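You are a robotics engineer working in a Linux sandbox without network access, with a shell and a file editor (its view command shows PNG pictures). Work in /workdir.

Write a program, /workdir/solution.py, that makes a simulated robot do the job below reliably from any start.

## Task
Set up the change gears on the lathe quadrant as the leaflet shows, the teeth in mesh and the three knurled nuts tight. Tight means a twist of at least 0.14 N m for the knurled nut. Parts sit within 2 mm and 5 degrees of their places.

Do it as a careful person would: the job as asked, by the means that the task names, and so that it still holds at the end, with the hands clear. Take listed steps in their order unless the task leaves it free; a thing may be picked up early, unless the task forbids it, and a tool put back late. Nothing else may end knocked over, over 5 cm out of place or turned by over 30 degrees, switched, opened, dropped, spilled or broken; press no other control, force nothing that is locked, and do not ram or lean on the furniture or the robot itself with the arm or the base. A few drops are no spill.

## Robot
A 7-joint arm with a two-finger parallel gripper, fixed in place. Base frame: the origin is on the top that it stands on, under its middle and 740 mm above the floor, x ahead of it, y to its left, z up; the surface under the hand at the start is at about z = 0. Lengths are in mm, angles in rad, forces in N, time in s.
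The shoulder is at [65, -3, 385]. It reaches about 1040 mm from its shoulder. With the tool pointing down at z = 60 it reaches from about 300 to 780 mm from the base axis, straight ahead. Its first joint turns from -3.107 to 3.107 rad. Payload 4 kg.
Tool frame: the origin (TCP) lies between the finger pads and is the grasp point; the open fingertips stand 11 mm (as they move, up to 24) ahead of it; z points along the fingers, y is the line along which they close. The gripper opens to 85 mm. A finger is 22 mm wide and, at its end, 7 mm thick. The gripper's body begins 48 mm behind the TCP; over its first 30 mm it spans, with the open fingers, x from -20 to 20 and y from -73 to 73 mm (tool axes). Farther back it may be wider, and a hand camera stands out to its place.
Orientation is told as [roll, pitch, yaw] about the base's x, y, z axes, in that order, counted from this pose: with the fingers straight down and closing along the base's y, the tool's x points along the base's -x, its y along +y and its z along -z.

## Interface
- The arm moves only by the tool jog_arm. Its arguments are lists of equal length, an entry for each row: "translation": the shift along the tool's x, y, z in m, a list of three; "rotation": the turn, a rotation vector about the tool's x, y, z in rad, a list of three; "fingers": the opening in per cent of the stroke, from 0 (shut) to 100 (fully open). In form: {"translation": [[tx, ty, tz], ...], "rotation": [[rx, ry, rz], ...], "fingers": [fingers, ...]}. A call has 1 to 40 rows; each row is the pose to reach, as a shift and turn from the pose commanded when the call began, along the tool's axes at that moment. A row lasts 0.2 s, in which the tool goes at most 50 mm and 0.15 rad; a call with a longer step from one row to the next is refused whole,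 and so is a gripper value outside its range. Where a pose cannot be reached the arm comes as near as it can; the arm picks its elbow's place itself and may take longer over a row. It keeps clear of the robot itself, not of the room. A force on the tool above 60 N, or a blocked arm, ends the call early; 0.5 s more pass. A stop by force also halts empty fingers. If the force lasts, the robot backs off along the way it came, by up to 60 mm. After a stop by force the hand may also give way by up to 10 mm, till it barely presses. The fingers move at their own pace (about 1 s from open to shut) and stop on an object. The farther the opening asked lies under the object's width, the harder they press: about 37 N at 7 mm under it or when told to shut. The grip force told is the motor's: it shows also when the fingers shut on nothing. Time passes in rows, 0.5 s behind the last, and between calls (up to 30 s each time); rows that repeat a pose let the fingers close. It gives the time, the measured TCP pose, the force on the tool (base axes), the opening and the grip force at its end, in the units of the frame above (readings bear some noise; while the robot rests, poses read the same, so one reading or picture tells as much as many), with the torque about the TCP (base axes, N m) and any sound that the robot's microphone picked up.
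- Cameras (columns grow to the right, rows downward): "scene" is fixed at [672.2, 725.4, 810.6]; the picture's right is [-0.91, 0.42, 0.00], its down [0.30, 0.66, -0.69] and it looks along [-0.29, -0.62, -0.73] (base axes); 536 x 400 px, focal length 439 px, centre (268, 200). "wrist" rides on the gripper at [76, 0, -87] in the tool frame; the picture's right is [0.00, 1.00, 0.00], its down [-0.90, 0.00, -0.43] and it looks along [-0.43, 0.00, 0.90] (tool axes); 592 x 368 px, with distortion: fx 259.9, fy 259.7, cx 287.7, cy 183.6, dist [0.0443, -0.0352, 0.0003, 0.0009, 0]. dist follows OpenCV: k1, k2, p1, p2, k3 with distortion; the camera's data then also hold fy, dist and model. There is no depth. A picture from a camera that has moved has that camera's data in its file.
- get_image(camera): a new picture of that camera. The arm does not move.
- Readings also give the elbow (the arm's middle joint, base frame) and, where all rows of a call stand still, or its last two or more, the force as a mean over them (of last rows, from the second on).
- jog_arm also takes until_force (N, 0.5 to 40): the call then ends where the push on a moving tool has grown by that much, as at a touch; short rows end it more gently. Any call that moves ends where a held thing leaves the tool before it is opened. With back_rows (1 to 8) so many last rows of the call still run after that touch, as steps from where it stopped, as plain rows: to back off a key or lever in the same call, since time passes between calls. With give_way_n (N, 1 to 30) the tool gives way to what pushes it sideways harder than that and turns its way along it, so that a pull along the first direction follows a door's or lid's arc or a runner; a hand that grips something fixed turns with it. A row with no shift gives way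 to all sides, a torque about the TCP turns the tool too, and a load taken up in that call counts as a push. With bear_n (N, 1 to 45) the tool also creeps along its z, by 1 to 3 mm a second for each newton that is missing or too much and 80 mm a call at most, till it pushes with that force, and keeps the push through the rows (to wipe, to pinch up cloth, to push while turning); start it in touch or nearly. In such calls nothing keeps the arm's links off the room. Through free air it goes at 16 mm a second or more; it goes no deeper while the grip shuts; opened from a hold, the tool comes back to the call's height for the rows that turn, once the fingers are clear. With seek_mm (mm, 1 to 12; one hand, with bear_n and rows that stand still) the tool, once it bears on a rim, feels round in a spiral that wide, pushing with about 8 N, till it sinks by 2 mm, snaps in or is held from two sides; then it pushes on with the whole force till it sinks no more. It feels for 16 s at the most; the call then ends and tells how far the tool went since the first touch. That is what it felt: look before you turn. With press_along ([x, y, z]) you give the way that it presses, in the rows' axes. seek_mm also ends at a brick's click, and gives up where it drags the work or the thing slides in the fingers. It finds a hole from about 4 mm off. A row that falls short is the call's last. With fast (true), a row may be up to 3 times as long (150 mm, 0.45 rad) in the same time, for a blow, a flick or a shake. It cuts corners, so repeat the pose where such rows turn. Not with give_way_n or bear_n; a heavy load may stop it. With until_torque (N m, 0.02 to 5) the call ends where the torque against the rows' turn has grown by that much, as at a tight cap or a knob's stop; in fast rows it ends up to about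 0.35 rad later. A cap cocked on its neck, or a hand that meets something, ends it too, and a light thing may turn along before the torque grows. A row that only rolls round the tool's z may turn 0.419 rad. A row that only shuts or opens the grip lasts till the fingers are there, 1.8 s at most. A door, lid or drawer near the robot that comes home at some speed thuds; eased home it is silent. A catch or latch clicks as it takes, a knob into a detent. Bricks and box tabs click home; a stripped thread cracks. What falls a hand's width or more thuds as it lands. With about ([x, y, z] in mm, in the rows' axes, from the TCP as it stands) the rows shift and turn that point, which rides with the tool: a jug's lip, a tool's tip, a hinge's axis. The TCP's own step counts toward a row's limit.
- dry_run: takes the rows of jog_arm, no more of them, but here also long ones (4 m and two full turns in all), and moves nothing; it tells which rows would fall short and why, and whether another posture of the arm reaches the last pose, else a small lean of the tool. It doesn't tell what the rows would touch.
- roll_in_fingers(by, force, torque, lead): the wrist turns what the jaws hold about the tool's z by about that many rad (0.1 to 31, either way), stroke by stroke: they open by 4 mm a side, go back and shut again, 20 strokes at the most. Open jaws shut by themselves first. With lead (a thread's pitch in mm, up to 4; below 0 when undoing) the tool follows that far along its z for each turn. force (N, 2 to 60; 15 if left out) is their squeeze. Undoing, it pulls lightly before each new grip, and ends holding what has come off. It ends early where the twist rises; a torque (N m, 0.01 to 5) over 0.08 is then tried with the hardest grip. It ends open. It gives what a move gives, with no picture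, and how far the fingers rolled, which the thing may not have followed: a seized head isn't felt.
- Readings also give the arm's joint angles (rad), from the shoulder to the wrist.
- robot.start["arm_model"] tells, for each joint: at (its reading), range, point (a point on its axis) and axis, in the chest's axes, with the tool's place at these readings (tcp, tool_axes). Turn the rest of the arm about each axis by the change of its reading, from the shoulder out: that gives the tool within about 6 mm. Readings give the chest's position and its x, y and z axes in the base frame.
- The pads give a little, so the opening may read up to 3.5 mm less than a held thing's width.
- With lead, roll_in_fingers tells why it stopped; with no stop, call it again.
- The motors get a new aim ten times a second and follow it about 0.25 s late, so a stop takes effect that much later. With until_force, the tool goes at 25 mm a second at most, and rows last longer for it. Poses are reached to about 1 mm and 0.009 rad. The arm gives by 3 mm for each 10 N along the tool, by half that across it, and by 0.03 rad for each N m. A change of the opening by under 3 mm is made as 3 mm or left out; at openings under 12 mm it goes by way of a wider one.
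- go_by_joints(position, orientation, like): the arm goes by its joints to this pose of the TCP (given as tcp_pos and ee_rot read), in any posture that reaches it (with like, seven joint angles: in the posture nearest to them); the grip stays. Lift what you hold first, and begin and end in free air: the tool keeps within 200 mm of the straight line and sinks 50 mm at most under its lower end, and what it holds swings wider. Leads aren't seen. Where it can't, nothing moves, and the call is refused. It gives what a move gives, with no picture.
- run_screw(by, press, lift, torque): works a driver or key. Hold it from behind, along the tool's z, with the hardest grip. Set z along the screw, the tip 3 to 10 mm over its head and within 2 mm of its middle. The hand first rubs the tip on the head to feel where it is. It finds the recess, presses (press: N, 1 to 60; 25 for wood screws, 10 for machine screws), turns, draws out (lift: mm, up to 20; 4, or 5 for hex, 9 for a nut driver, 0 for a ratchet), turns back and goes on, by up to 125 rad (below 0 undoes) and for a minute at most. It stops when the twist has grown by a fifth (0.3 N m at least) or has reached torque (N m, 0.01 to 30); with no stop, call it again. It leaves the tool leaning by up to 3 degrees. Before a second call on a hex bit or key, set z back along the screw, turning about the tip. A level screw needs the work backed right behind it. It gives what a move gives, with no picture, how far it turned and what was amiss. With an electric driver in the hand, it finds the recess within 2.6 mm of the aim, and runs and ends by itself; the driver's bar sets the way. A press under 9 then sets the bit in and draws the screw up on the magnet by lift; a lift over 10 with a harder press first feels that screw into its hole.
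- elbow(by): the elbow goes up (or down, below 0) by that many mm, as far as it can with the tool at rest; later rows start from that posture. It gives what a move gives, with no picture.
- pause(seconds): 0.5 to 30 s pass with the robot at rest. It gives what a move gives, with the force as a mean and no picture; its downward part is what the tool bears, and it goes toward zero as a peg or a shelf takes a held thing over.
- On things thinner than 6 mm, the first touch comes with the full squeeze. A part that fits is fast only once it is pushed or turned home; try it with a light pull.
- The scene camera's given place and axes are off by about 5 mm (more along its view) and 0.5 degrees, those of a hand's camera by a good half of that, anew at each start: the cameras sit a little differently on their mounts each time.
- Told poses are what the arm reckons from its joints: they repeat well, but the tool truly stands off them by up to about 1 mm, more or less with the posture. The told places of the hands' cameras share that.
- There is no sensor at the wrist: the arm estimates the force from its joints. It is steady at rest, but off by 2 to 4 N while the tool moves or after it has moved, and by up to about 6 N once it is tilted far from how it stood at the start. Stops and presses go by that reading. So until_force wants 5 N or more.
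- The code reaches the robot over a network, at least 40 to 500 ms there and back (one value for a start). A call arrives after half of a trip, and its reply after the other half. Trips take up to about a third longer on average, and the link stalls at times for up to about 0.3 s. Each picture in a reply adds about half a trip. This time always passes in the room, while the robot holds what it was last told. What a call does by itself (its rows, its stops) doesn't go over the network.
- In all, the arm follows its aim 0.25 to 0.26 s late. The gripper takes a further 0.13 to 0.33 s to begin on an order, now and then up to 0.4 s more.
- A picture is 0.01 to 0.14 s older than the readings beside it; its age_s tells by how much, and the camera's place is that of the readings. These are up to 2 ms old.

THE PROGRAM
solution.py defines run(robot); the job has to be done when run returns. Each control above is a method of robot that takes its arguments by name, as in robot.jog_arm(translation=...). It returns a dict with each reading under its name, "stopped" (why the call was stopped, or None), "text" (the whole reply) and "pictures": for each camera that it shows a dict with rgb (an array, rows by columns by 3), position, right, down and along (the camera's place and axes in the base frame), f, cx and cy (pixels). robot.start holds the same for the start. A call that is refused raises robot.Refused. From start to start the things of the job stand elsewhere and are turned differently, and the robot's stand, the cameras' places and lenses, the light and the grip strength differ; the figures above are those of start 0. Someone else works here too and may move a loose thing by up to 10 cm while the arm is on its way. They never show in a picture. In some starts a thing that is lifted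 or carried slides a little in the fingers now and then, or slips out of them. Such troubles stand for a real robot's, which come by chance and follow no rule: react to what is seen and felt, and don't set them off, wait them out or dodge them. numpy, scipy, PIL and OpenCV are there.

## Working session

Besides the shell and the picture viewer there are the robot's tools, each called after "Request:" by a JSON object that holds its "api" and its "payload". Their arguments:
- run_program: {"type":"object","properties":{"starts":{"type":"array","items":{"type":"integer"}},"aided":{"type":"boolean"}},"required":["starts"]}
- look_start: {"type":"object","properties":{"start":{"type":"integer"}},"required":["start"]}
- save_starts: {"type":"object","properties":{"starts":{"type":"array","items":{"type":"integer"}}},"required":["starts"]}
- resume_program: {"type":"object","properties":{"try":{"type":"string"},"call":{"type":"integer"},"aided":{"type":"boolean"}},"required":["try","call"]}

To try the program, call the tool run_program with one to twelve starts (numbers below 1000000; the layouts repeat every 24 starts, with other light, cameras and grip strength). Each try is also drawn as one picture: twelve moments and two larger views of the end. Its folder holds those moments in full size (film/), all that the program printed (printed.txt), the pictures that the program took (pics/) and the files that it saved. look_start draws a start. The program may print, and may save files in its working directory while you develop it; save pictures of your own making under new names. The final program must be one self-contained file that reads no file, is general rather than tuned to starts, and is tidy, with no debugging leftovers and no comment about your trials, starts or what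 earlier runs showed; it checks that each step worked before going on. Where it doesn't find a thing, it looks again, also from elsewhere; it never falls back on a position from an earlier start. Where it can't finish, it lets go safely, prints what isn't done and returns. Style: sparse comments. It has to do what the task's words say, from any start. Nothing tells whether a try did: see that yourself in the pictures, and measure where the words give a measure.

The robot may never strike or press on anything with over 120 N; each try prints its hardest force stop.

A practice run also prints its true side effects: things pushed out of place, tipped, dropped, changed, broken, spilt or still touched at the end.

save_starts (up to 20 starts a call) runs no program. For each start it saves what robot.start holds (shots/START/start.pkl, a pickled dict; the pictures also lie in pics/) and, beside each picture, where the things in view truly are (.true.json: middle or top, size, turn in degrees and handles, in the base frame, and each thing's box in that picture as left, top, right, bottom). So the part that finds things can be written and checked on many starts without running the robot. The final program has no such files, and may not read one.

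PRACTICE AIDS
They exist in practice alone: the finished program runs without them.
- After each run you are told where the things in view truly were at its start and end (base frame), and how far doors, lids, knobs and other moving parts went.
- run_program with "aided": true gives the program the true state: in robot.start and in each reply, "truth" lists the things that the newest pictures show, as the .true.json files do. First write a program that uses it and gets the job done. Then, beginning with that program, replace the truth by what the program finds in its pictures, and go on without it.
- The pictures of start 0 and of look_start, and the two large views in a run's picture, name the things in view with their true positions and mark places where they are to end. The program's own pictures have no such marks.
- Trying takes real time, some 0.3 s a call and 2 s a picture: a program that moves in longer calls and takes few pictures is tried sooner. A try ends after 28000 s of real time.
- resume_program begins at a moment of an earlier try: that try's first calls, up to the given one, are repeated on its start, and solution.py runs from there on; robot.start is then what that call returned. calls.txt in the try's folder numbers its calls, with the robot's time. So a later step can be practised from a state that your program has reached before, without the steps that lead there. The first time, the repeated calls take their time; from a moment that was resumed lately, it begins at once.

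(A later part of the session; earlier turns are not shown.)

View /workdir/v/m0.png

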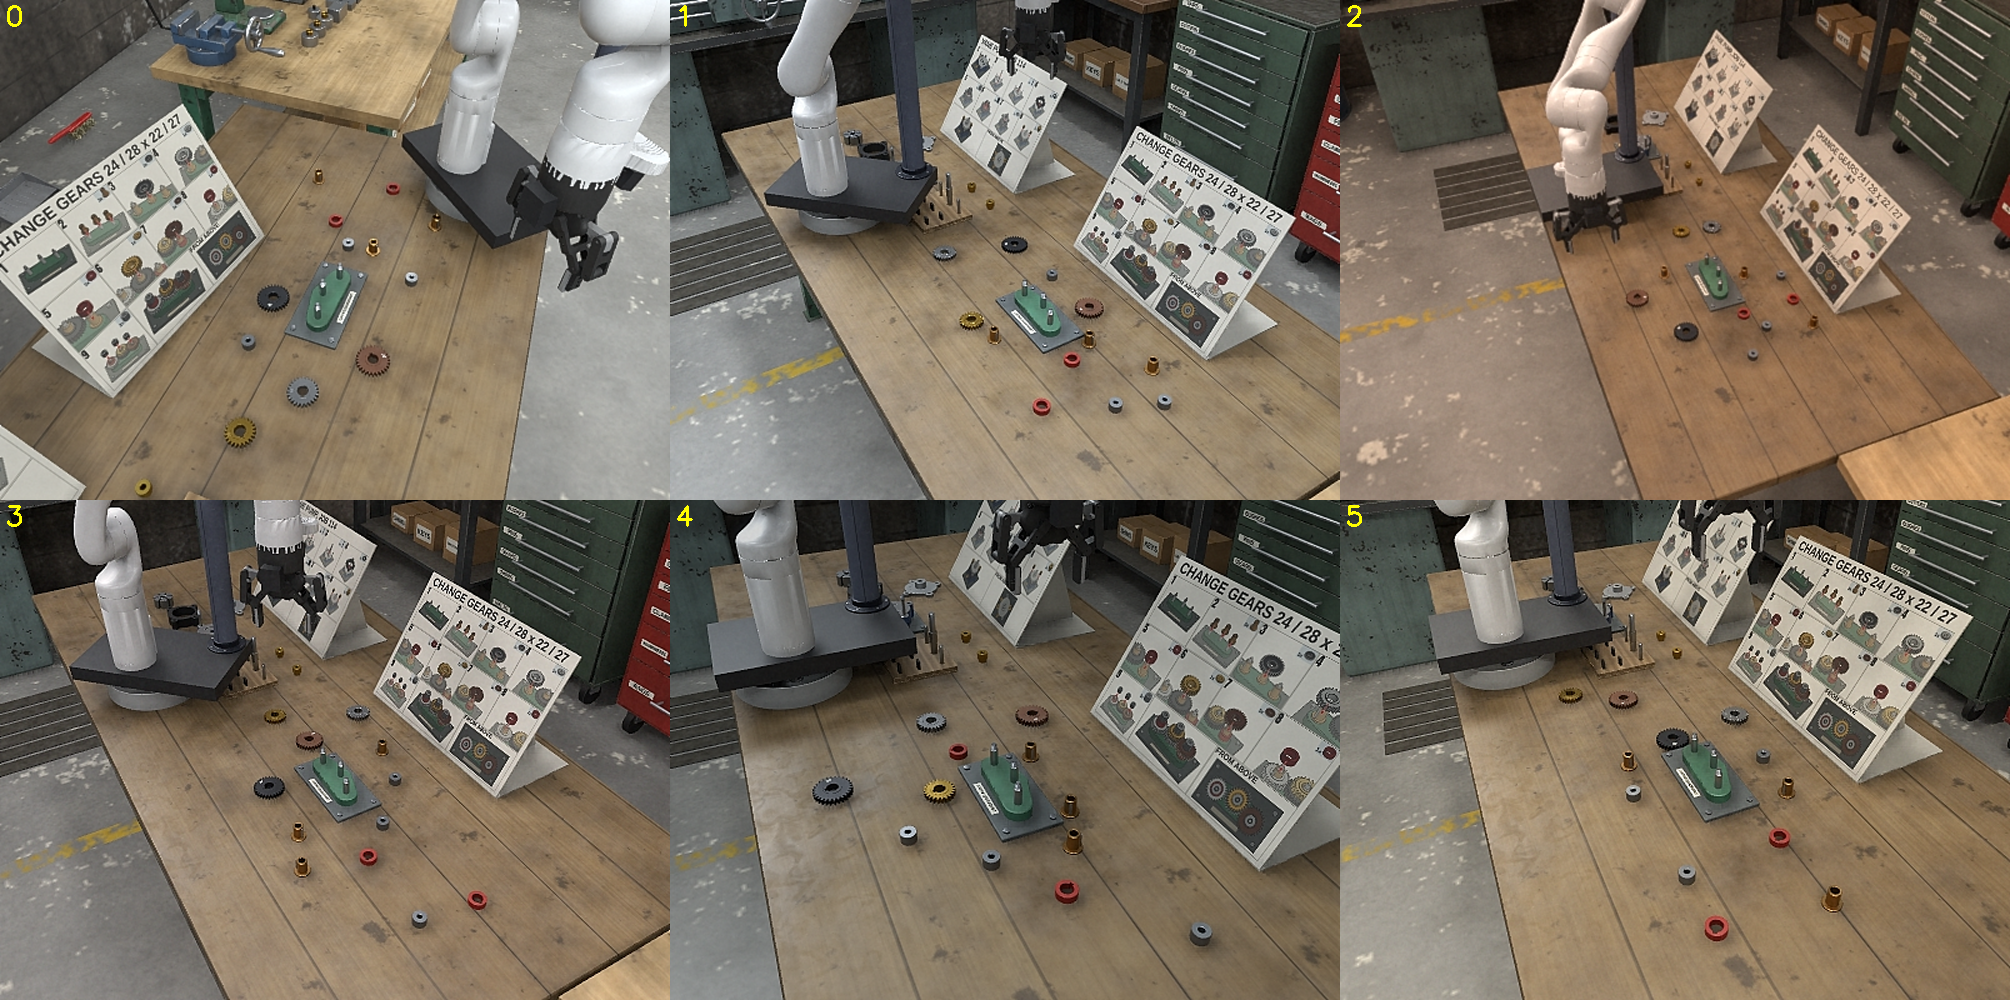

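View /workdir/v/m1.png

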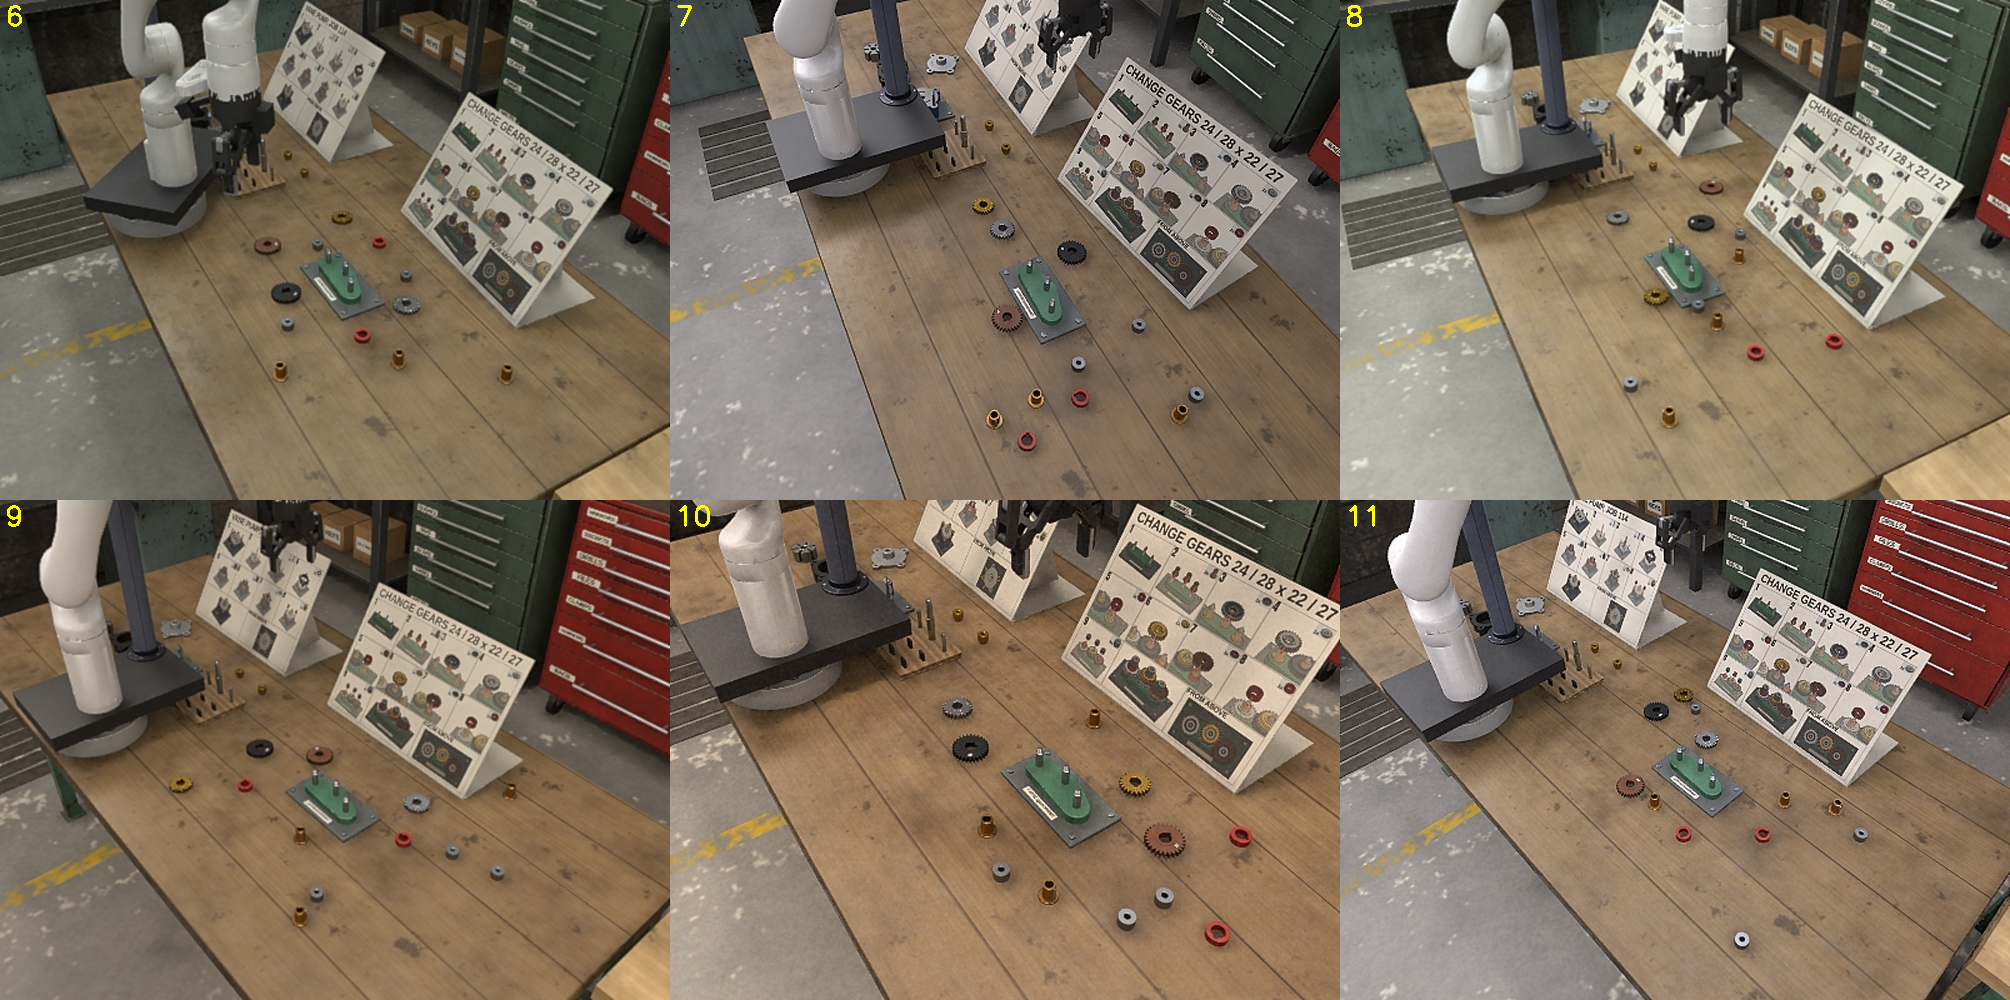

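View /workdir/v/m2.png

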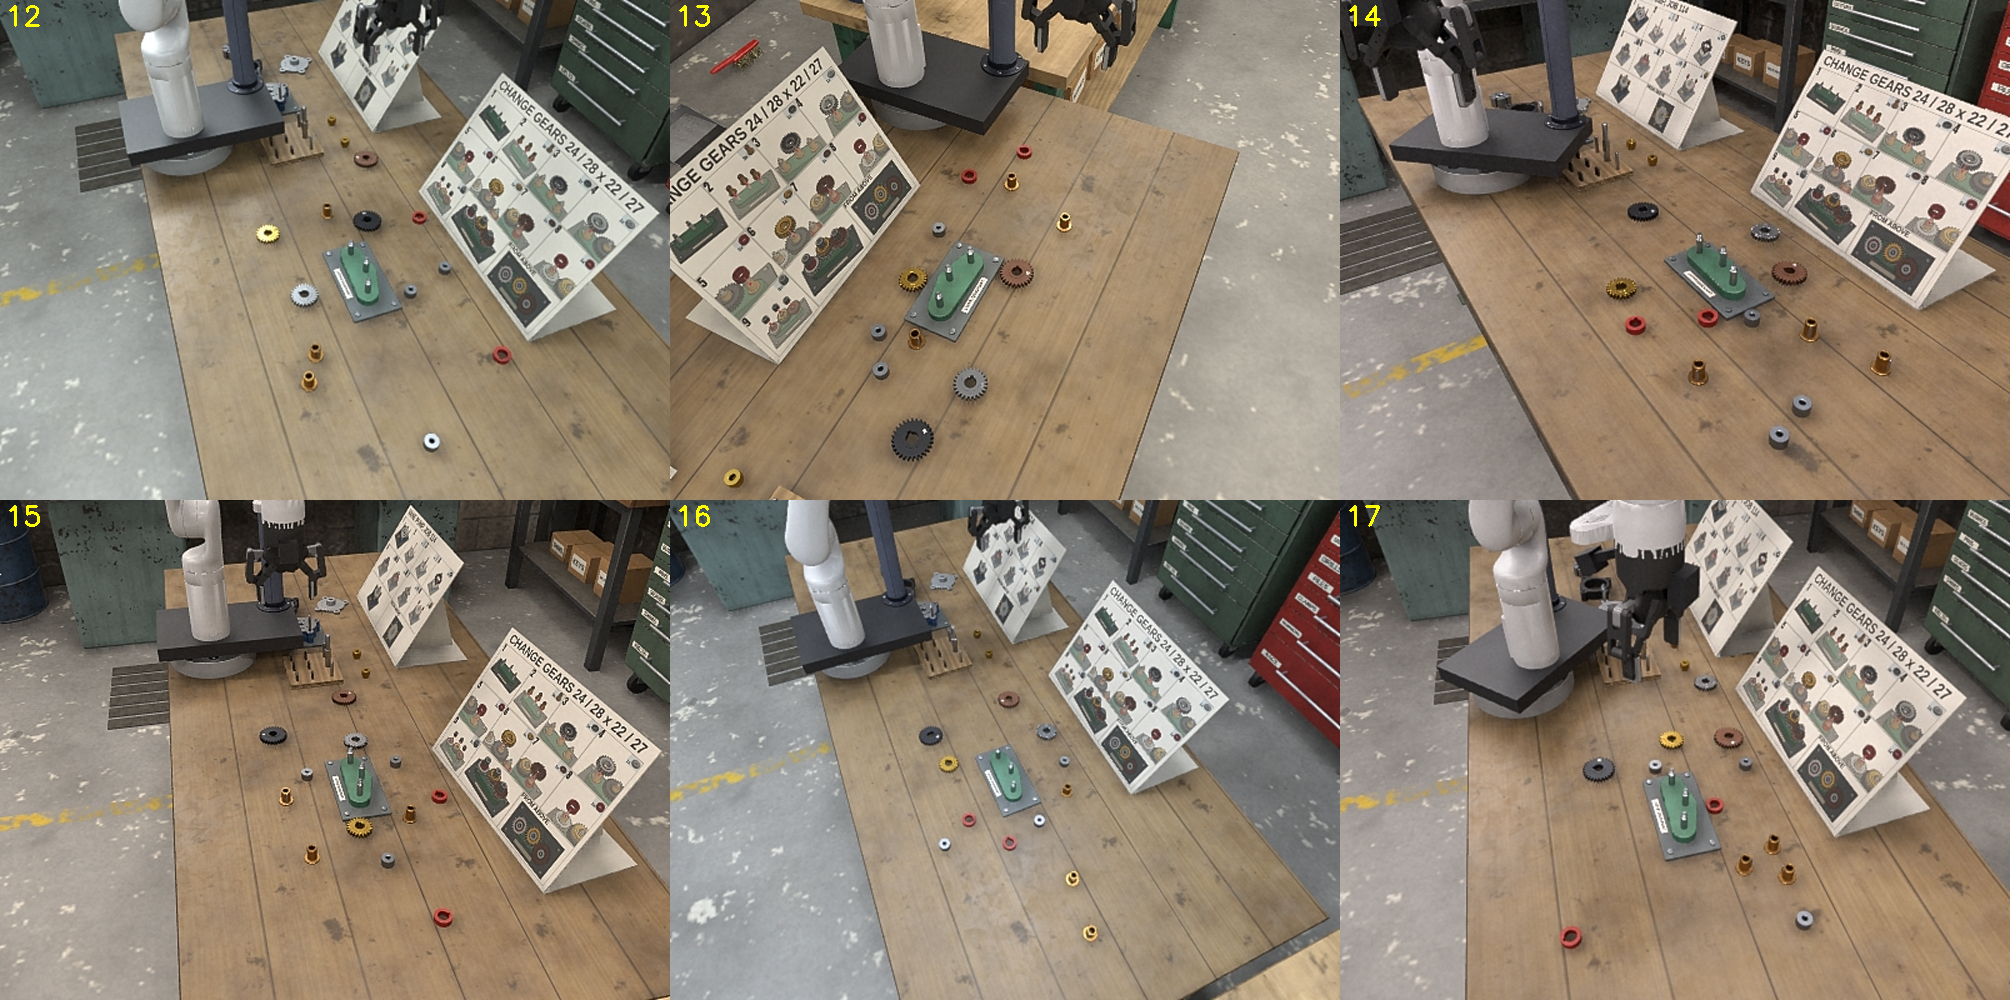

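View /workdir/v/m3.png

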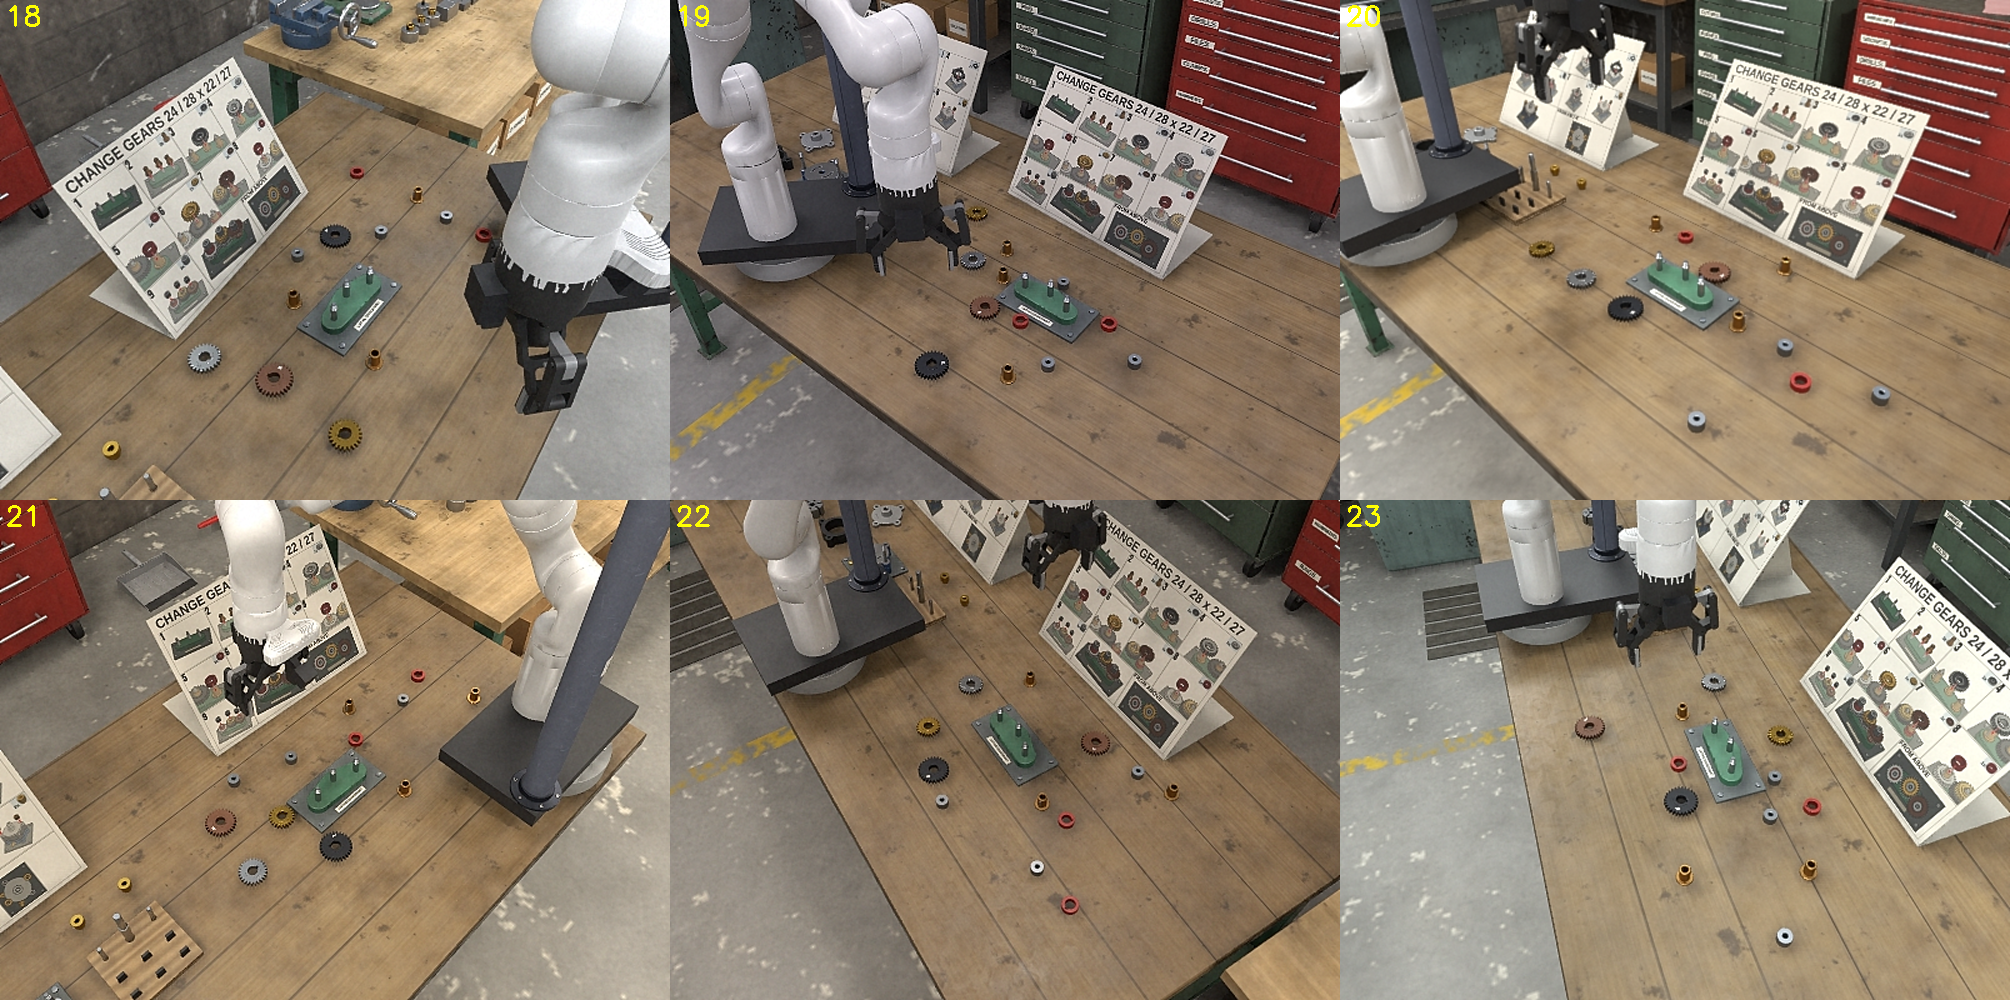

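```bash
cd /workdir; python3 - <<'E'
import json
t=json.load(open('shots/4/pics/000_scene.true.json'))['things']
for x in t: print(x)
E
cat > solution.py <<'E'
import numpy as np, cv2, time, pickle
from scipy.spatial.transform import Rotation as Rot
R0=np.diag([-1.,1,-1])
def rot_of(r): return Rot.from_euler('xyz',r['ee_rot']).as_matrix()@R0
def down(yaw,tilt=0): return Rot.from_euler('z',yaw).as_matrix()@Rot.from_euler('y',-tilt).as_matrix()@R0
class Arm:
    def __init__(s,robot):
        s.robot=robot; s.r=robot.start; s.p=np.array(s.r['tcp_pos']); s.R=rot_of(s.r); s.f=100
    def move(s,p,R,step=40,hold=1,**kw):
        p=np.array(p,float)
        d=s.R.T@(p-s.p); w=Rot.from_matrix(s.R.T@R).as_rotvec()
        n=int(max(1,np.ceil(np.linalg.norm(d)/step),np.ceil(np.linalg.norm(w)/0.13)))
        fr=[(i+1)/n for i in range(n)]+[1]*hold
        s.r=s.robot.jog_arm(translation=[list(d*f/1000) for f in fr],rotation=[list(w*f) for f in fr],fingers=[s.f]*len(fr),**kw)
        s.p=p; s.R=R
        print('move',p.round(1),s.r['tcp_pos'],Rot.from_matrix(rot_of(s.r)@R.T).as_rotvec().round(4),s.r['stopped'],s.r['force'],s.r['joint angles'],list(s.r.get('pictures',{})))
        return s.r
def run(robot):
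    a=Arm(robot)
    def cam_at(c,R):
        return np.array(c)-R@np.array([76,0,-87.])
    n=[0]
    def shot():
        t=time.time(); r=robot.get_image(camera='wrist'); 
        pickle.dump(r,open(f'shot{n[0]}.pkl','wb')); n[0]+=1
        return r
    r=a.move([500,250,300],down(np.pi/2))
    print(r['text'])
    R=down(np.pi/2,0.65)
    for x in (544,450,640):
        a.move(cam_at([x,340,260],R),R); r=shot()
    print(r['text'],r.keys())
    for x in (450,544,640):
        a.move(cam_at([x,400,260],R),R); shot()
    for x in (640,544,450):
        a.move(cam_at([x,370,180],R),R); shot()
    a.move([500,250,200],down(0))
    for p in ([510,210,110],[510,210,70],[412,311,50],[374,0,35],[441,147,35],[358,207,35],[516,76,40],[309,362,35],[259,193,35]):
        a.move([a.p[0],a.p[1],100],down(0))
        a.move([p[0],p[1],100],down(0))
        a.move(p,down(0)); shot()
    a.move([400,200,200],down(0))
E
```

```text
{'name': 'keyed bush', 'centre': [412.0, 311.0, 14.0], 'size': [28.0, 28.0, 28.0], 'yaw': -8.0, 'tilt': 0, 'foot_top_z': [0.0, 28.0], 'box': [282, 193, 295, 210]}
{'name': 'keyed bush', 'centre': [620.0, 277.0, 14.0], 'size': [28.0, 28.0, 28.0], 'yaw': 72.0, 'tilt': 0, 'foot_top_z': [0.0, 28.0], 'box': [314, 263, 331, 284]}
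{'name': 'keyed bush', 'centre': [555.0, 308.0, 14.0], 'size': [28.0, 28.0, 28.0], 'yaw': -27.0, 'tilt': 0, 'foot_top_z': [0.0, 28.0], 'box': [312, 235, 328, 255]}
{'name': 'bright steel gear', 'centre': [259.0, 193.0, 6.0], 'size': [52.0, 52.0, 12.0], 'yaw': -31.0, 'tilt': 0, 'foot_top_z': [0.0, 12.0], 'box': [197, 170, 221, 187]}
{'name': 'black iron gear', 'centre': [374.0, 0.0, 6.0], 'size': [60.0, 60.0, 12.0], 'yaw': -83.0, 'tilt': 0, 'foot_top_z': [0.0, 12.0], 'box': [114, 221, 147, 245]}
{'name': 'yellow brass gear', 'centre': [441.0, 147.0, 6.0], 'size': [48.0, 48.0, 12.0], 'yaw': -74.0, 'tilt': 0, 'foot_top_z': [0.0, 12.0], 'box': [203, 223, 229, 244]}
{'name': 'brown fiber gear', 'centre': [309.0, 362.0, 6.0], 'size': [58.0, 58.0, 12.0], 'yaw': 84.0, 'tilt': 0, 'foot_top_z': [0.0, 12.0], 'box': [276, 164, 303, 182]}
{'name': 'red spacing collar', 'centre': [358.0, 207.0, 6.0], 'size': [29.0, 29.0, 12.0], 'yaw': -99.0, 'tilt': 0, 'foot_top_z': [0.0, 12.0], 'box': [223, 195, 238, 208]}
{'name': 'red spacing collar', 'centre': [691.0, 231.0, 6.0], 'size': [29.0, 29.0, 12.0], 'yaw': 117.0, 'tilt': 0, 'foot_top_z': [0.0, 12.0], 'box': [308, 304, 327, 323]}
{'name': 'knurled nut', 'centre': [813.0, 344.0, 8.0], 'size': [24.0, 23.0, 16.0], 'yaw': 34.0, 'tilt': 0, 'foot_top_z': [0.0, 16.0], 'box': [415, 338, 434, 357]}
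{'name': 'knurled nut', 'centre': [516.0, 76.0, 8.0], 'size': [24.0, 23.0, 16.0], 'yaw': 77.0, 'tilt': 0, 'foot_top_z': [0.0, 16.0], 'box': [183, 261, 198, 277]}
{'name': 'knurled nut', 'centre': [605.0, 164.0, 8.0], 'size': [24.0, 23.0, 16.0], 'yaw': 171.0, 'tilt': 0, 'foot_top_z': [0.0, 16.0], 'box': [250, 280, 264, 297]}
{'name': 'change gear leaflet', 'centre': [544.0, 567.0, 133.0], 'size': [420.0, 193.0, 265.0], 'yaw': 2.0, 'tilt': 0, 'foot_top_z': [0.0, 265.0], 'box': [336, 44, 536, 297]}
```

Request:
{"api": "run_program", "payload": {"starts": [4], "aided": true}}

```text
start 4: the program ran to its end; ended at 66 s after 57 calls; force stops 0; side effects: none; picture: runs/004_start4/film.png
truly, at the start (base frame, mm): keyed bush middle [412.0, 311.0, 14.0], turned -8.0 degrees; keyed bush middle [620.0, 277.0, 14.0], turned 72.0 degrees; keyed bush middle [555.0, 308.0, 14.0], turned -27.0 degrees; bright steel gear middle [259.0, 193.0, 6.0], turned -31.0 degrees; black iron gear middle [374.0, 0.0, 6.0], turned -83.0 degrees; yellow brass gear middle [441.0, 147.0, 6.0], turned -74.0 degrees; brown fiber gear middle [309.0, 362.0, 6.0], turned 84.0 degrees; red spacing collar middle [358.0, 207.0, 6.0], turned -99.0 degrees; red spacing collar middle [691.0, 231.0, 6.0], turned 117.0 degrees; knurled nut middle [813.0, 344.0, 8.0], turned 34.0 degrees; knurled nut middle [516.0, 76.0, 8.0], turned 77.0 degrees; knurled nut middle [605.0, 164.0, 8.0], turned 171.0 degrees; change gear leaflet middle [544.0, 567.0, 133.0], turned 2.0 degrees
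truly, at the end (base frame, mm): keyed bush middle [412.0, 311.0, 14.0], turned -8.0 degrees; keyed bush middle [620.0, 277.0, 14.0], turned 72.0 degrees; keyed bush middle [555.0, 308.0, 14.0], turned -27.0 degrees; bright steel gear middle [259.0, 193.0, 6.0], turned -31.0 degrees; black iron gear middle [374.0, 0.0, 6.0], turned -83.0 degrees; yellow brass gear middle [441.0, 147.0, 6.0], turned -74.0 degrees; brown fiber gear middle [309.0, 362.0, 6.0], turned 84.0 degrees; red spacing collar middle [358.0, 207.0, 6.0], turned -99.0 degrees; red spacing collar middle [691.0, 231.0, 6.0], turned 117.0 degrees; knurled nut middle [813.0, 344.0, 8.0], turned 34.0 degrees; knurled nut middle [516.0, 76.0, 8.0], turned 77.0 degrees; knurled nut middle [605.0, 164.0, 8.0], turned 171.0 degrees; pump dowel middle [78.0, 275.0, 29.0], turned -90.0 degrees; hex drive shaft middle [30.0, 275.0, 53.0], turned 0.0 degrees
2.26, 0.483, 1.515, 2.716] []
move [374.   0.  35.] [151.7, -159.8, 367.5] [-0.5691  0.0542 -0.1668] None [0.6, 1.5, 1.0] [0.054, -0.379, 0.014, 2.438, 0.588, 1.278, 2.698] []
move [374.   0. 100.] [157.8, -125.7, 422.9] [-0.5693  0.0523 -0.1674] None [0.7, 0.8, -0.2] [0.091, -0.415, -0.106, 2.26, 0.487, 1.522, 2.704] []
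move [441. 147. 100.] [245.2, -14.9, 342.8] [-0.5701  0.0543 -0.1668] None [-0.1, 1.0, -0.3] [0.213, 0.068, -0.41, 2.206, 0.422, 1.333, 2.145] []
move [441. 147.  35.] [238.0, -49.5, 288.6] [-0.5691  0.0542 -0.1668] None [0.2, 0.3, -0.9] [0.171, 0.143, -0.365, 2.374, 0.531, 1.103, 2.07] []
move [441. 147. 100.] [244.6, -15.0, 343.2] [-0.5693  0.0523 -0.1674] None [-0.2, -0.4, -1.7] [0.211, 0.063, -0.41, 2.208, 0.422, 1.333, 2.147] []
move [358. 207. 100.] [171.6, 49.1, 310.9] [-0.5703  0.0518 -0.1654] None [-0.3, 0.2, 0.0] [0.449, 0.143, -0.59, 2.281, 0.271, 1.302, 1.768] []
move [358. 207.  35.] [164.8, 14.3, 256.2] [-0.5701  0.0543 -0.1668] None [0.7, 1.5, -0.2] [0.445, 0.246, -0.555, 2.463, 0.375, 1.054, 1.662] []
move [358. 207. 100.] [171.1, 48.7, 311.2] [-0.5693  0.0523 -0.1674] None [-0.3, -0.4, -0.7] [0.442, 0.14, -0.595, 2.281, 0.269, 1.304, 1.772] []
move [516.  76. 100.] [308.6, -87.4, 381.2] [-0.5691  0.0548 -0.1688] None [-0.5, 0.2, 0.5] [0.021, 0.058, -0.255, 2.059, 0.534, 1.34, 2.482] []
move [516.  76.  40.] [302.6, -118.9, 330.1] [-0.5691  0.0548 -0.1688] None [0.4, 0.5, 1.7] [-0.03, 0.115, -0.209, 2.199, 0.618, 1.138, 2.435] []
move [516.  76. 100.] [308.6, -86.9, 381.2] [-0.5693  0.0523 -0.1674] None [-1.0, -0.1, -0.8] [0.024, 0.058, -0.255, 2.061, 0.536, 1.339, 2.48] []
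move [309. 362. 100.] [145.7, 186.1, 226.8] [-0.5703  0.0524 -0.1674] None [0.1, 0.4, 0.7] [0.831, 0.586, -0.585, 2.065, 0.316, 1.187, 1.333] []
move [309. 362.  35.] [139.1, 151.2, 173.2] [-0.5693  0.0523 -0.1674] None [0.3, 1.2, 1.5] [0.85, 0.679, -0.531, 2.215, 0.407, 0.965, 1.25] []
move [309. 362. 100.] [145.8, 185.6, 227.8] [-0.5693  0.0523 -0.1674] None [0.8, 0.9, -0.9] [0.82, 0.586, -0.595, 2.066, 0.319, 1.189, 1.328] []
move [259. 193. 100.] [96.2, 96.3, 289.4] [-0.5673  0.0521 -0.1674] None [1.3, 1.5, -1.3] [0.707, 0.255, -0.723, 2.283, 0.138, 1.243, 1.424] []
move [259. 193.  35.] [96.1, 96.2, 288.3] [-0.5683  0.0522 -0.1674] None [0.9, 1.3, -1.1] [0.709, 0.262, -0.721, 2.283, 0.141, 1.239, 1.421] []
move [400. 200. 200.] [251.3, 165.6, 422.7] [-0.5671  0.0546 -0.1688] None [-1.4, 0.0, 0.0] [0.508, 0.307, -0.62, 1.665, 0.309, 1.787, 1.792] []
```

```bash
cd /workdir; ls runs/004_start4 runs/004_start4/pics | head -60; head -60 runs/004_start4/printed.txt | cut -c1-400; head -5 runs/004_start4/calls.txt
```

```text
runs/004_start4:
calls.txt
film
film.png
pics
printed.txt
shot0.pkl
shot1.pkl
shot10.pkl
shot11.pkl
shot12.pkl
shot13.pkl
shot14.pkl
shot15.pkl
shot16.pkl
shot17.pkl
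shot2.pkl
shot3.pkl
shot4.pkl
shot5.pkl
shot6.pkl
shot7.pkl
shot8.pkl
shot9.pkl
solution.py

runs/004_start4/pics:
000_scene.json
000_scene.png
000_wrist.json
000_wrist.png
003_wrist.json
003_wrist.png
006_wrist.json
006_wrist.png
008_wrist.json
008_wrist.png
010_wrist.json
010_wrist.png
013_wrist.json
013_wrist.png
015_wrist.json
015_wrist.png
017_wrist.json
017_wrist.png
020_wrist.json
020_wrist.png
022_wrist.json
022_wrist.png
028_wrist.json
028_wrist.png
033_wrist.json
033_wrist.png
038_wrist.json
038_wrist.png
043_wrist.json
043_wrist.png
048_wrist.json
048_wrist.png
052_wrist.json
move [500. 250. 300.] [493.0, 255.3, 300.8] [-0.0005 -0.007  -0.1558] None [-0.3, 0.8, 0.8] [-0.014, 1.405, -2.037, 1.449, 1.454, 2.049, 3.058] []
t: 3.6
tcp_pos: [493.0, 255.3, 300.8]
ee_rot: [-0.007, 0.0, 1.415]
force: [-0.3, 0.8, 0.8]
wrist_torque: [-0.03, -0.09, 0.16]
finger_gap: 85.2
finger_force: 0.0
joint angles: [-0.014, 1.405, -2.037, 1.449, 1.454, 2.049, 3.058]
elbow: [474.0, -20.0, 459.9]
out of reach, approached as far as the arm can: row 13 (row 13: joint 6, 7 at its end (1 is at the shoulder); short by 9.0 mm and 0.157 rad)
joints allow a turn about the tool's z of: [6.283, 0.0]
chest position: [0.0, 0.1, 384.9]
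chest axes: [[1.0, 0.0, 0.0], [0.0, 1.0, 0.0], [0.0, 0.0, 1.0]]
move [544.  453.2 236.7] [501.4, 279.1, 293.4] [-0.572   0.0427 -0.1522] None [-1.9, -0.3, 0.0] [0.019, 1.475, -2.121, 1.443, 1.548, 2.053, 3.063] []
move [450.  453.2 236.7] [408.3, 293.5, 292.4] [-0.5672  0.0392 -0.1524] None [-0.5, -0.2, 0.8] [-0.021, 1.307, -1.927, 1.695, 1.285, 1.801, 2.796] []
move [640.  453.2 236.7] [503.5, 277.4, 293.1] [-0.5696  0.0477 -0.159 ] None [-1.3, 0.7, 1.5] [0.014, 1.477, -2.122, 1.438, 1.546, 2.049, 3.063] []
taken dict_keys(['stopped', 'text', 'taken', 'truth', 'pictures'])
move [450.  513.2 236.7] [323.5, 358.6, 260.7] [-0.5697  0.0462 -0.1574] None [-0.1, -0.5, 0.2] [0.188, 1.309, -1.848, 1.784, 1.299, 1.712, 2.517] []
move [544.  513.2 236.7] [417.2, 343.3, 260.9] [-0.5685  0.0495 -0.1582] None [-0.7, 0.0, -0.4] [0.086, 1.351, -1.845, 1.6, 1.36, 1.756, 2.806] []
move [640.  513.2 236.7] [506.7, 327.3, 259.6] [-0.5638  0.0574 -0.1649] None [-3.4, 1.5, 1.2] [0.119, 1.539, -2.107, 1.372, 1.651, 2.018, 3.063] []
move [640.  483.2 156.7] [494.6, 259.2, 209.0] [-0.5662  0.0535 -0.1653] None [-0.6, 0.7, 0.7] [-0.131, 1.477, -1.836, 1.609, 1.468, 1.749, 3.035] []
move [544.  483.2 156.7] [399.7, 275.6, 209.2] [-0.5662  0.0526 -0.1657] None [-0.5, -0.3, 0.3] [-0.073, 1.452, -1.847, 1.861, 1.405, 1.721, 2.719] []
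move [450.  483.2 156.7] [307.2, 292.1, 209.3] [-0.5662  0.0526 -0.1657] None [0.9, -0.2, -0.1] [0.054, 1.403, -1.847, 2.047, 1.346, 1.67, 2.402] []
move [500. 250. 200.] [326.8, 113.1, 371.5] [-0.5672  0.0535 -0.1723] None [0.2, 1.6, 0.3] [-0.037, 0.639, -1.258, 1.733, 0.644, 1.824, 1.585] []
move [500. 250. 100.] [318.0, 59.8, 287.6] [-0.5673  0.053  -0.1704] None [0.3, 0.4, 0.5] [-0.134, 0.705, -1.21, 1.998, 0.75, 1.587, 1.513] []
move [510. 210. 100.] [321.6, 25.5, 309.1] [-0.5652  0.0538 -0.1701] None [-0.3, 1.2, -0.1] [-0.284, 0.648, -1.278, 2.018, 0.754, 1.613, 1.613] []
move [510. 210. 110.] [322.8, 30.4, 316.9] [-0.5672  0.0533 -0.1713] None [1.8, -0.7, -0.2] [-0.276, 0.639, -1.283, 1.993, 0.74, 1.634, 1.623] []
move [510. 210. 100.] [321.4, 25.1, 308.7] [-0.5672  0.0533 -0.1713] None [1.0, 1.1, 1.0] [-0.283, 0.648, -1.276, 2.019, 0.754, 1.611, 1.613] []
move [510. 210. 100.] [321.5, 25.2, 308.9] [-0.5672  0.0533 -0.1713] None [1.0, 0.9, 1.0] [-0.283, 0.648, -1.276, 2.019, 0.754, 1.611, 1.613] []
move [510. 210.  70.] [319.3, 8.6, 283.2] [-0.5672  0.0533 -0.1713] None [0.7, 0.7, 2.5] [-0.302, 0.679, -1.244, 2.089, 0.805, 1.546, 1.583] []
move [510. 210. 100.] [321.7, 25.6, 308.7] [-0.5672  0.0533 -0.1713] None [-0.9, 0.1, -0.3] [-0.279, 0.642, -1.269, 2.018, 0.752, 1.607, 1.616] []
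move [412. 311. 100.] [239.3, 125.3, 254.3] [-0.5672  0.0533 -0.1713] None [1.0, 0.3, 0.6] [0.178, 0.759, -1.166, 2.063, 0.654, 1.477, 1.213] []
move [412. 311.  50.] [234.9, 99.3, 212.5] [-0.5672  0.0533 -0.1713] None [-1.0, 1.2, 0.3] [0.173, 0.817, -1.103, 2.18, 0.745, 1.351, 1.147] []
move [412. 311. 100.] [239.5, 125.9, 254.6] [-0.5653  0.0528 -0.1704] None [0.0, 0.7, -0.5] [0.182, 0.752, -1.159, 2.063, 0.651, 1.47, 1.22] []
move [374.   0. 100.] [157.2, -125.3, 422.7] [-0.5673  0.0521 -0.1674] None [0.2, 1.9, -0.6] [0.07, -0.415, -0.119, 2.26, 0.483, 1.515, 2.716] []
move [374.   0.  35.] [151.7, -159.8, 367.5] [-0.5691  0.0542 -0.1668] None [0.6, 1.5, 1.0] [0.054, -0.379, 0.014, 2.438, 0.588, 1.278, 2.698] []
move [374.   0. 100.] [157.8, -125.7, 422.9] [-0.5693  0.0523 -0.1674] None [0.7, 0.8, -0.2] [0.091, -0.415, -0.106, 2.26, 0.487, 1.522, 2.704] []
move [441. 147. 100.] [245.2, -14.9, 342.8] [-0.5701  0.0543 -0.1668] None [-0.1, 1.0, -0.3] [0.213, 0.068, -0.41, 2.206, 0.422, 1.333, 2.145] []
move [441. 147.  35.] [238.0, -49.5, 288.6] [-0.5691  0.0542 -0.1668] None [0.2, 0.3, -0.9] [0.171, 0.143, -0.365, 2.374, 0.531, 1.103, 2.07] []
move [441. 147. 100.] [244.6, -15.0, 343.2] [-0.5693  0.0523 -0.1674] None [-0.2, -0.4, -1.7] [0.211, 0.063, -0.41, 2.208, 0.422, 1.333, 2.147] []
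move [358. 207. 100.] [171.6, 49.1, 310.9] [-0.5703  0.0518 -0.1654] None [-0.3, 0.2, 0.0] [0.449, 0.143, -0.59, 2.281, 0.271, 1.302, 1.768] []
move [358. 207.  35.] [164.8, 14.3, 256.2] [-0.5701  0.0543 -0.1668] None [0.7, 1.5, -0.2] [0.445, 0.246, -0.555, 2.463, 0.375, 1.054, 1.662] []
move [358. 207. 100.] [171.1, 48.7, 311.2] [-0.5693  0.0523 -0.1674] None [-0.3, -0.4, -0.7] [0.442, 0.14, -0.595, 2.281, 0.269, 1.304, 1.772] []
move [516.  76. 100.] [308.6, -87.4, 381.2] [-0.5691  0.0548 -0.1688] None [-0.5, 0.2, 0.5] [0.021, 0.058, -0.255, 2.059, 0.534, 1.34, 2.482] []
move [516.  76.  40.] [302.6, -118.9, 330.1] [-0.5691  0.0548 -0.1688] None [0.4, 0.5, 1.7] [-0.03, 0.115, -0.209, 2.199, 0.618, 1.138, 2.435] []
move [516.  76. 100.] [308.6, -86.9, 381.2] [-0.5693  0.0523 -0.1674] None [-1.0, -0.1, -0.8] [0.024, 0.058, -0.255, 2.061, 0.536, 1.339, 2.48] []
move [309. 362. 100.] [145.7, 186.1, 226.8] [-0.5703  0.0524 -0.1674] None [0.1, 0.4, 0.7] [0.831, 0.586, -0.585, 2.065, 0.316, 1.187, 1.333] []
move [309. 362.  35.] [139.1, 151.2, 173.2] [-0.5693  0.0523 -0.1674] None [0.3, 1.2, 1.5] [0.85, 0.679, -0.531, 2.215, 0.407, 0.965, 1.25] []
move [309. 362. 100.] [145.8, 185.6, 227.8] [-0.5693  0.0523 -0.1674] None [0.8, 0.9, -0.9] [0.82, 0.586, -0.595, 2.066, 0.319, 1.189, 1.328] []
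move [259. 193. 100.] [96.2, 96.3, 289.4] [-0.5673  0.0521 -0.1674] None [1.3, 1.5, -1.3] [0.707, 0.255, -0.723, 2.283, 0.138, 1.243, 1.424] []
move [259. 193.  35.] [96.1, 96.2, 288.3] [-0.5683  0.0522 -0.1674] None [0.9, 1.3, -1.1] [0.709, 0.262, -0.721, 2.283, 0.141, 1.239, 1.421] []
move [400. 200. 200.] [251.3, 165.6, 422.7] [-0.5671  0.0546 -0.1688] None [-1.4, 0.0, 0.0] [0.508, 0.307, -0.62, 1.665, 0.309, 1.787, 1.792] []
1 3.6 s jog_arm
2 4.4 s jog_arm
3 4.6 s get_image
4 6.1 s jog_arm
5 6.3 s get_image
```

```bash
cd /workdir; cat > lib0.py <<'E'
import numpy as np, cv2, time, pickle
from scipy.spatial.transform import Rotation as Rot
R0=np.diag([-1.,1,-1])
def rot_of(r): return Rot.from_euler('xyz',r['ee_rot']).as_matrix()@R0
def euler_of(R): return Rot.from_matrix(R@R0).as_euler('xyz')
def down(yaw,tilt=0): return Rot.from_euler('z',yaw).as_matrix()@Rot.from_euler('y',-tilt).as_matrix()@R0
class Arm:
    def __init__(s,robot):
        s.robot=robot; s.r=robot.start; s.f=100; s.n=0
    @property
    def p(s): return np.array(s.r['tcp_pos'])
    @property
    def R(s): return rot_of(s.r)
    def log(s,tag,p,R):
        print(tag,np.round(p,1),(s.p-p).round(1),Rot.from_matrix(s.R@R.T).as_rotvec().round(4),s.r['stopped'],s.r['force'],s.r['joint angles'],s.r['t'],[l for l in s.r['text'].split('\n') if 'reach' in l])
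    def move(s,p,R,step=40,hold=1,**kw):
        p=np.array(p,float)
        d=s.R.T@(p-s.p); w=Rot.from_matrix(s.R.T@R).as_rotvec()
        n=int(max(1,np.ceil(np.linalg.norm(d)/step),np.ceil(np.linalg.norm(w)/0.13)))
        fr=[(i+1)/n for i in range(n)]+[1]*hold
        s.r=s.robot.jog_arm(translation=[list(d*f/1000) for f in fr],rotation=[list(w*f) for f in fr],fingers=[s.f]*len(fr),**kw)
        s.log('move',p,R)
        return s.r
    def go(s,p,R,like=None):
        kw={} if like is None else dict(like=list(like))
        s.r=s.robot.go_by_joints(position=list(map(float,p)),orientation=list(euler_of(R)),**kw)
        s.log('go',np.array(p),R)
    def shot(s,cam='wrist'):
        r=s.robot.get_image(camera=cam); r['state']=s.r
        pickle.dump(r,open(f'shot{s.n}.pkl','wb')); s.n+=1
        return r
def cam_at(c,R):
    return np.array(c)-R@np.array([76,0,-87.])
E
cat lib0.py > solution.py; cat >> solution.py <<'E'
def run(robot):
    a=Arm(robot)
    a.go([500,250,300],down(np.pi))
    print(a.r['text'])
    a.move([500,250,300],down(np.pi/2))
    R=down(np.pi/2,0.65)
    for x in (544,450,640):
        a.move(cam_at([x,340,260],R),R); r=a.shot()
    print(r['text'],r.keys(),r['taken'])
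    for x in (640,544,450):
        a.move(cam_at([x,400,260],R),R); a.shot()
    for x in (450,544,640):
        a.move(cam_at([x,360,190],R),R); a.shot()
    R=down(np.pi)
    a.move([500,250,200],R)
    for p in ([510,210,130],[510,210,85],[412,311,50],[374,0,35],[441,147,35],[358,207,35],[516,76,40],[309,362,35],[259,193,35]):
        a.move([a.p[0],a.p[1],100],R)
        a.move([p[0],p[1],100],R)
        a.move(p,R); a.move(p,R); a.shot()
    a.move([400,200,200],R)
    print(robot.dry_run(translation=[[0.1,0,0],[0.9,0,0]],rotation=[[0,0,0],[0,0,0]],fingers=[100,100]))
E
```

```text
(no output)
```

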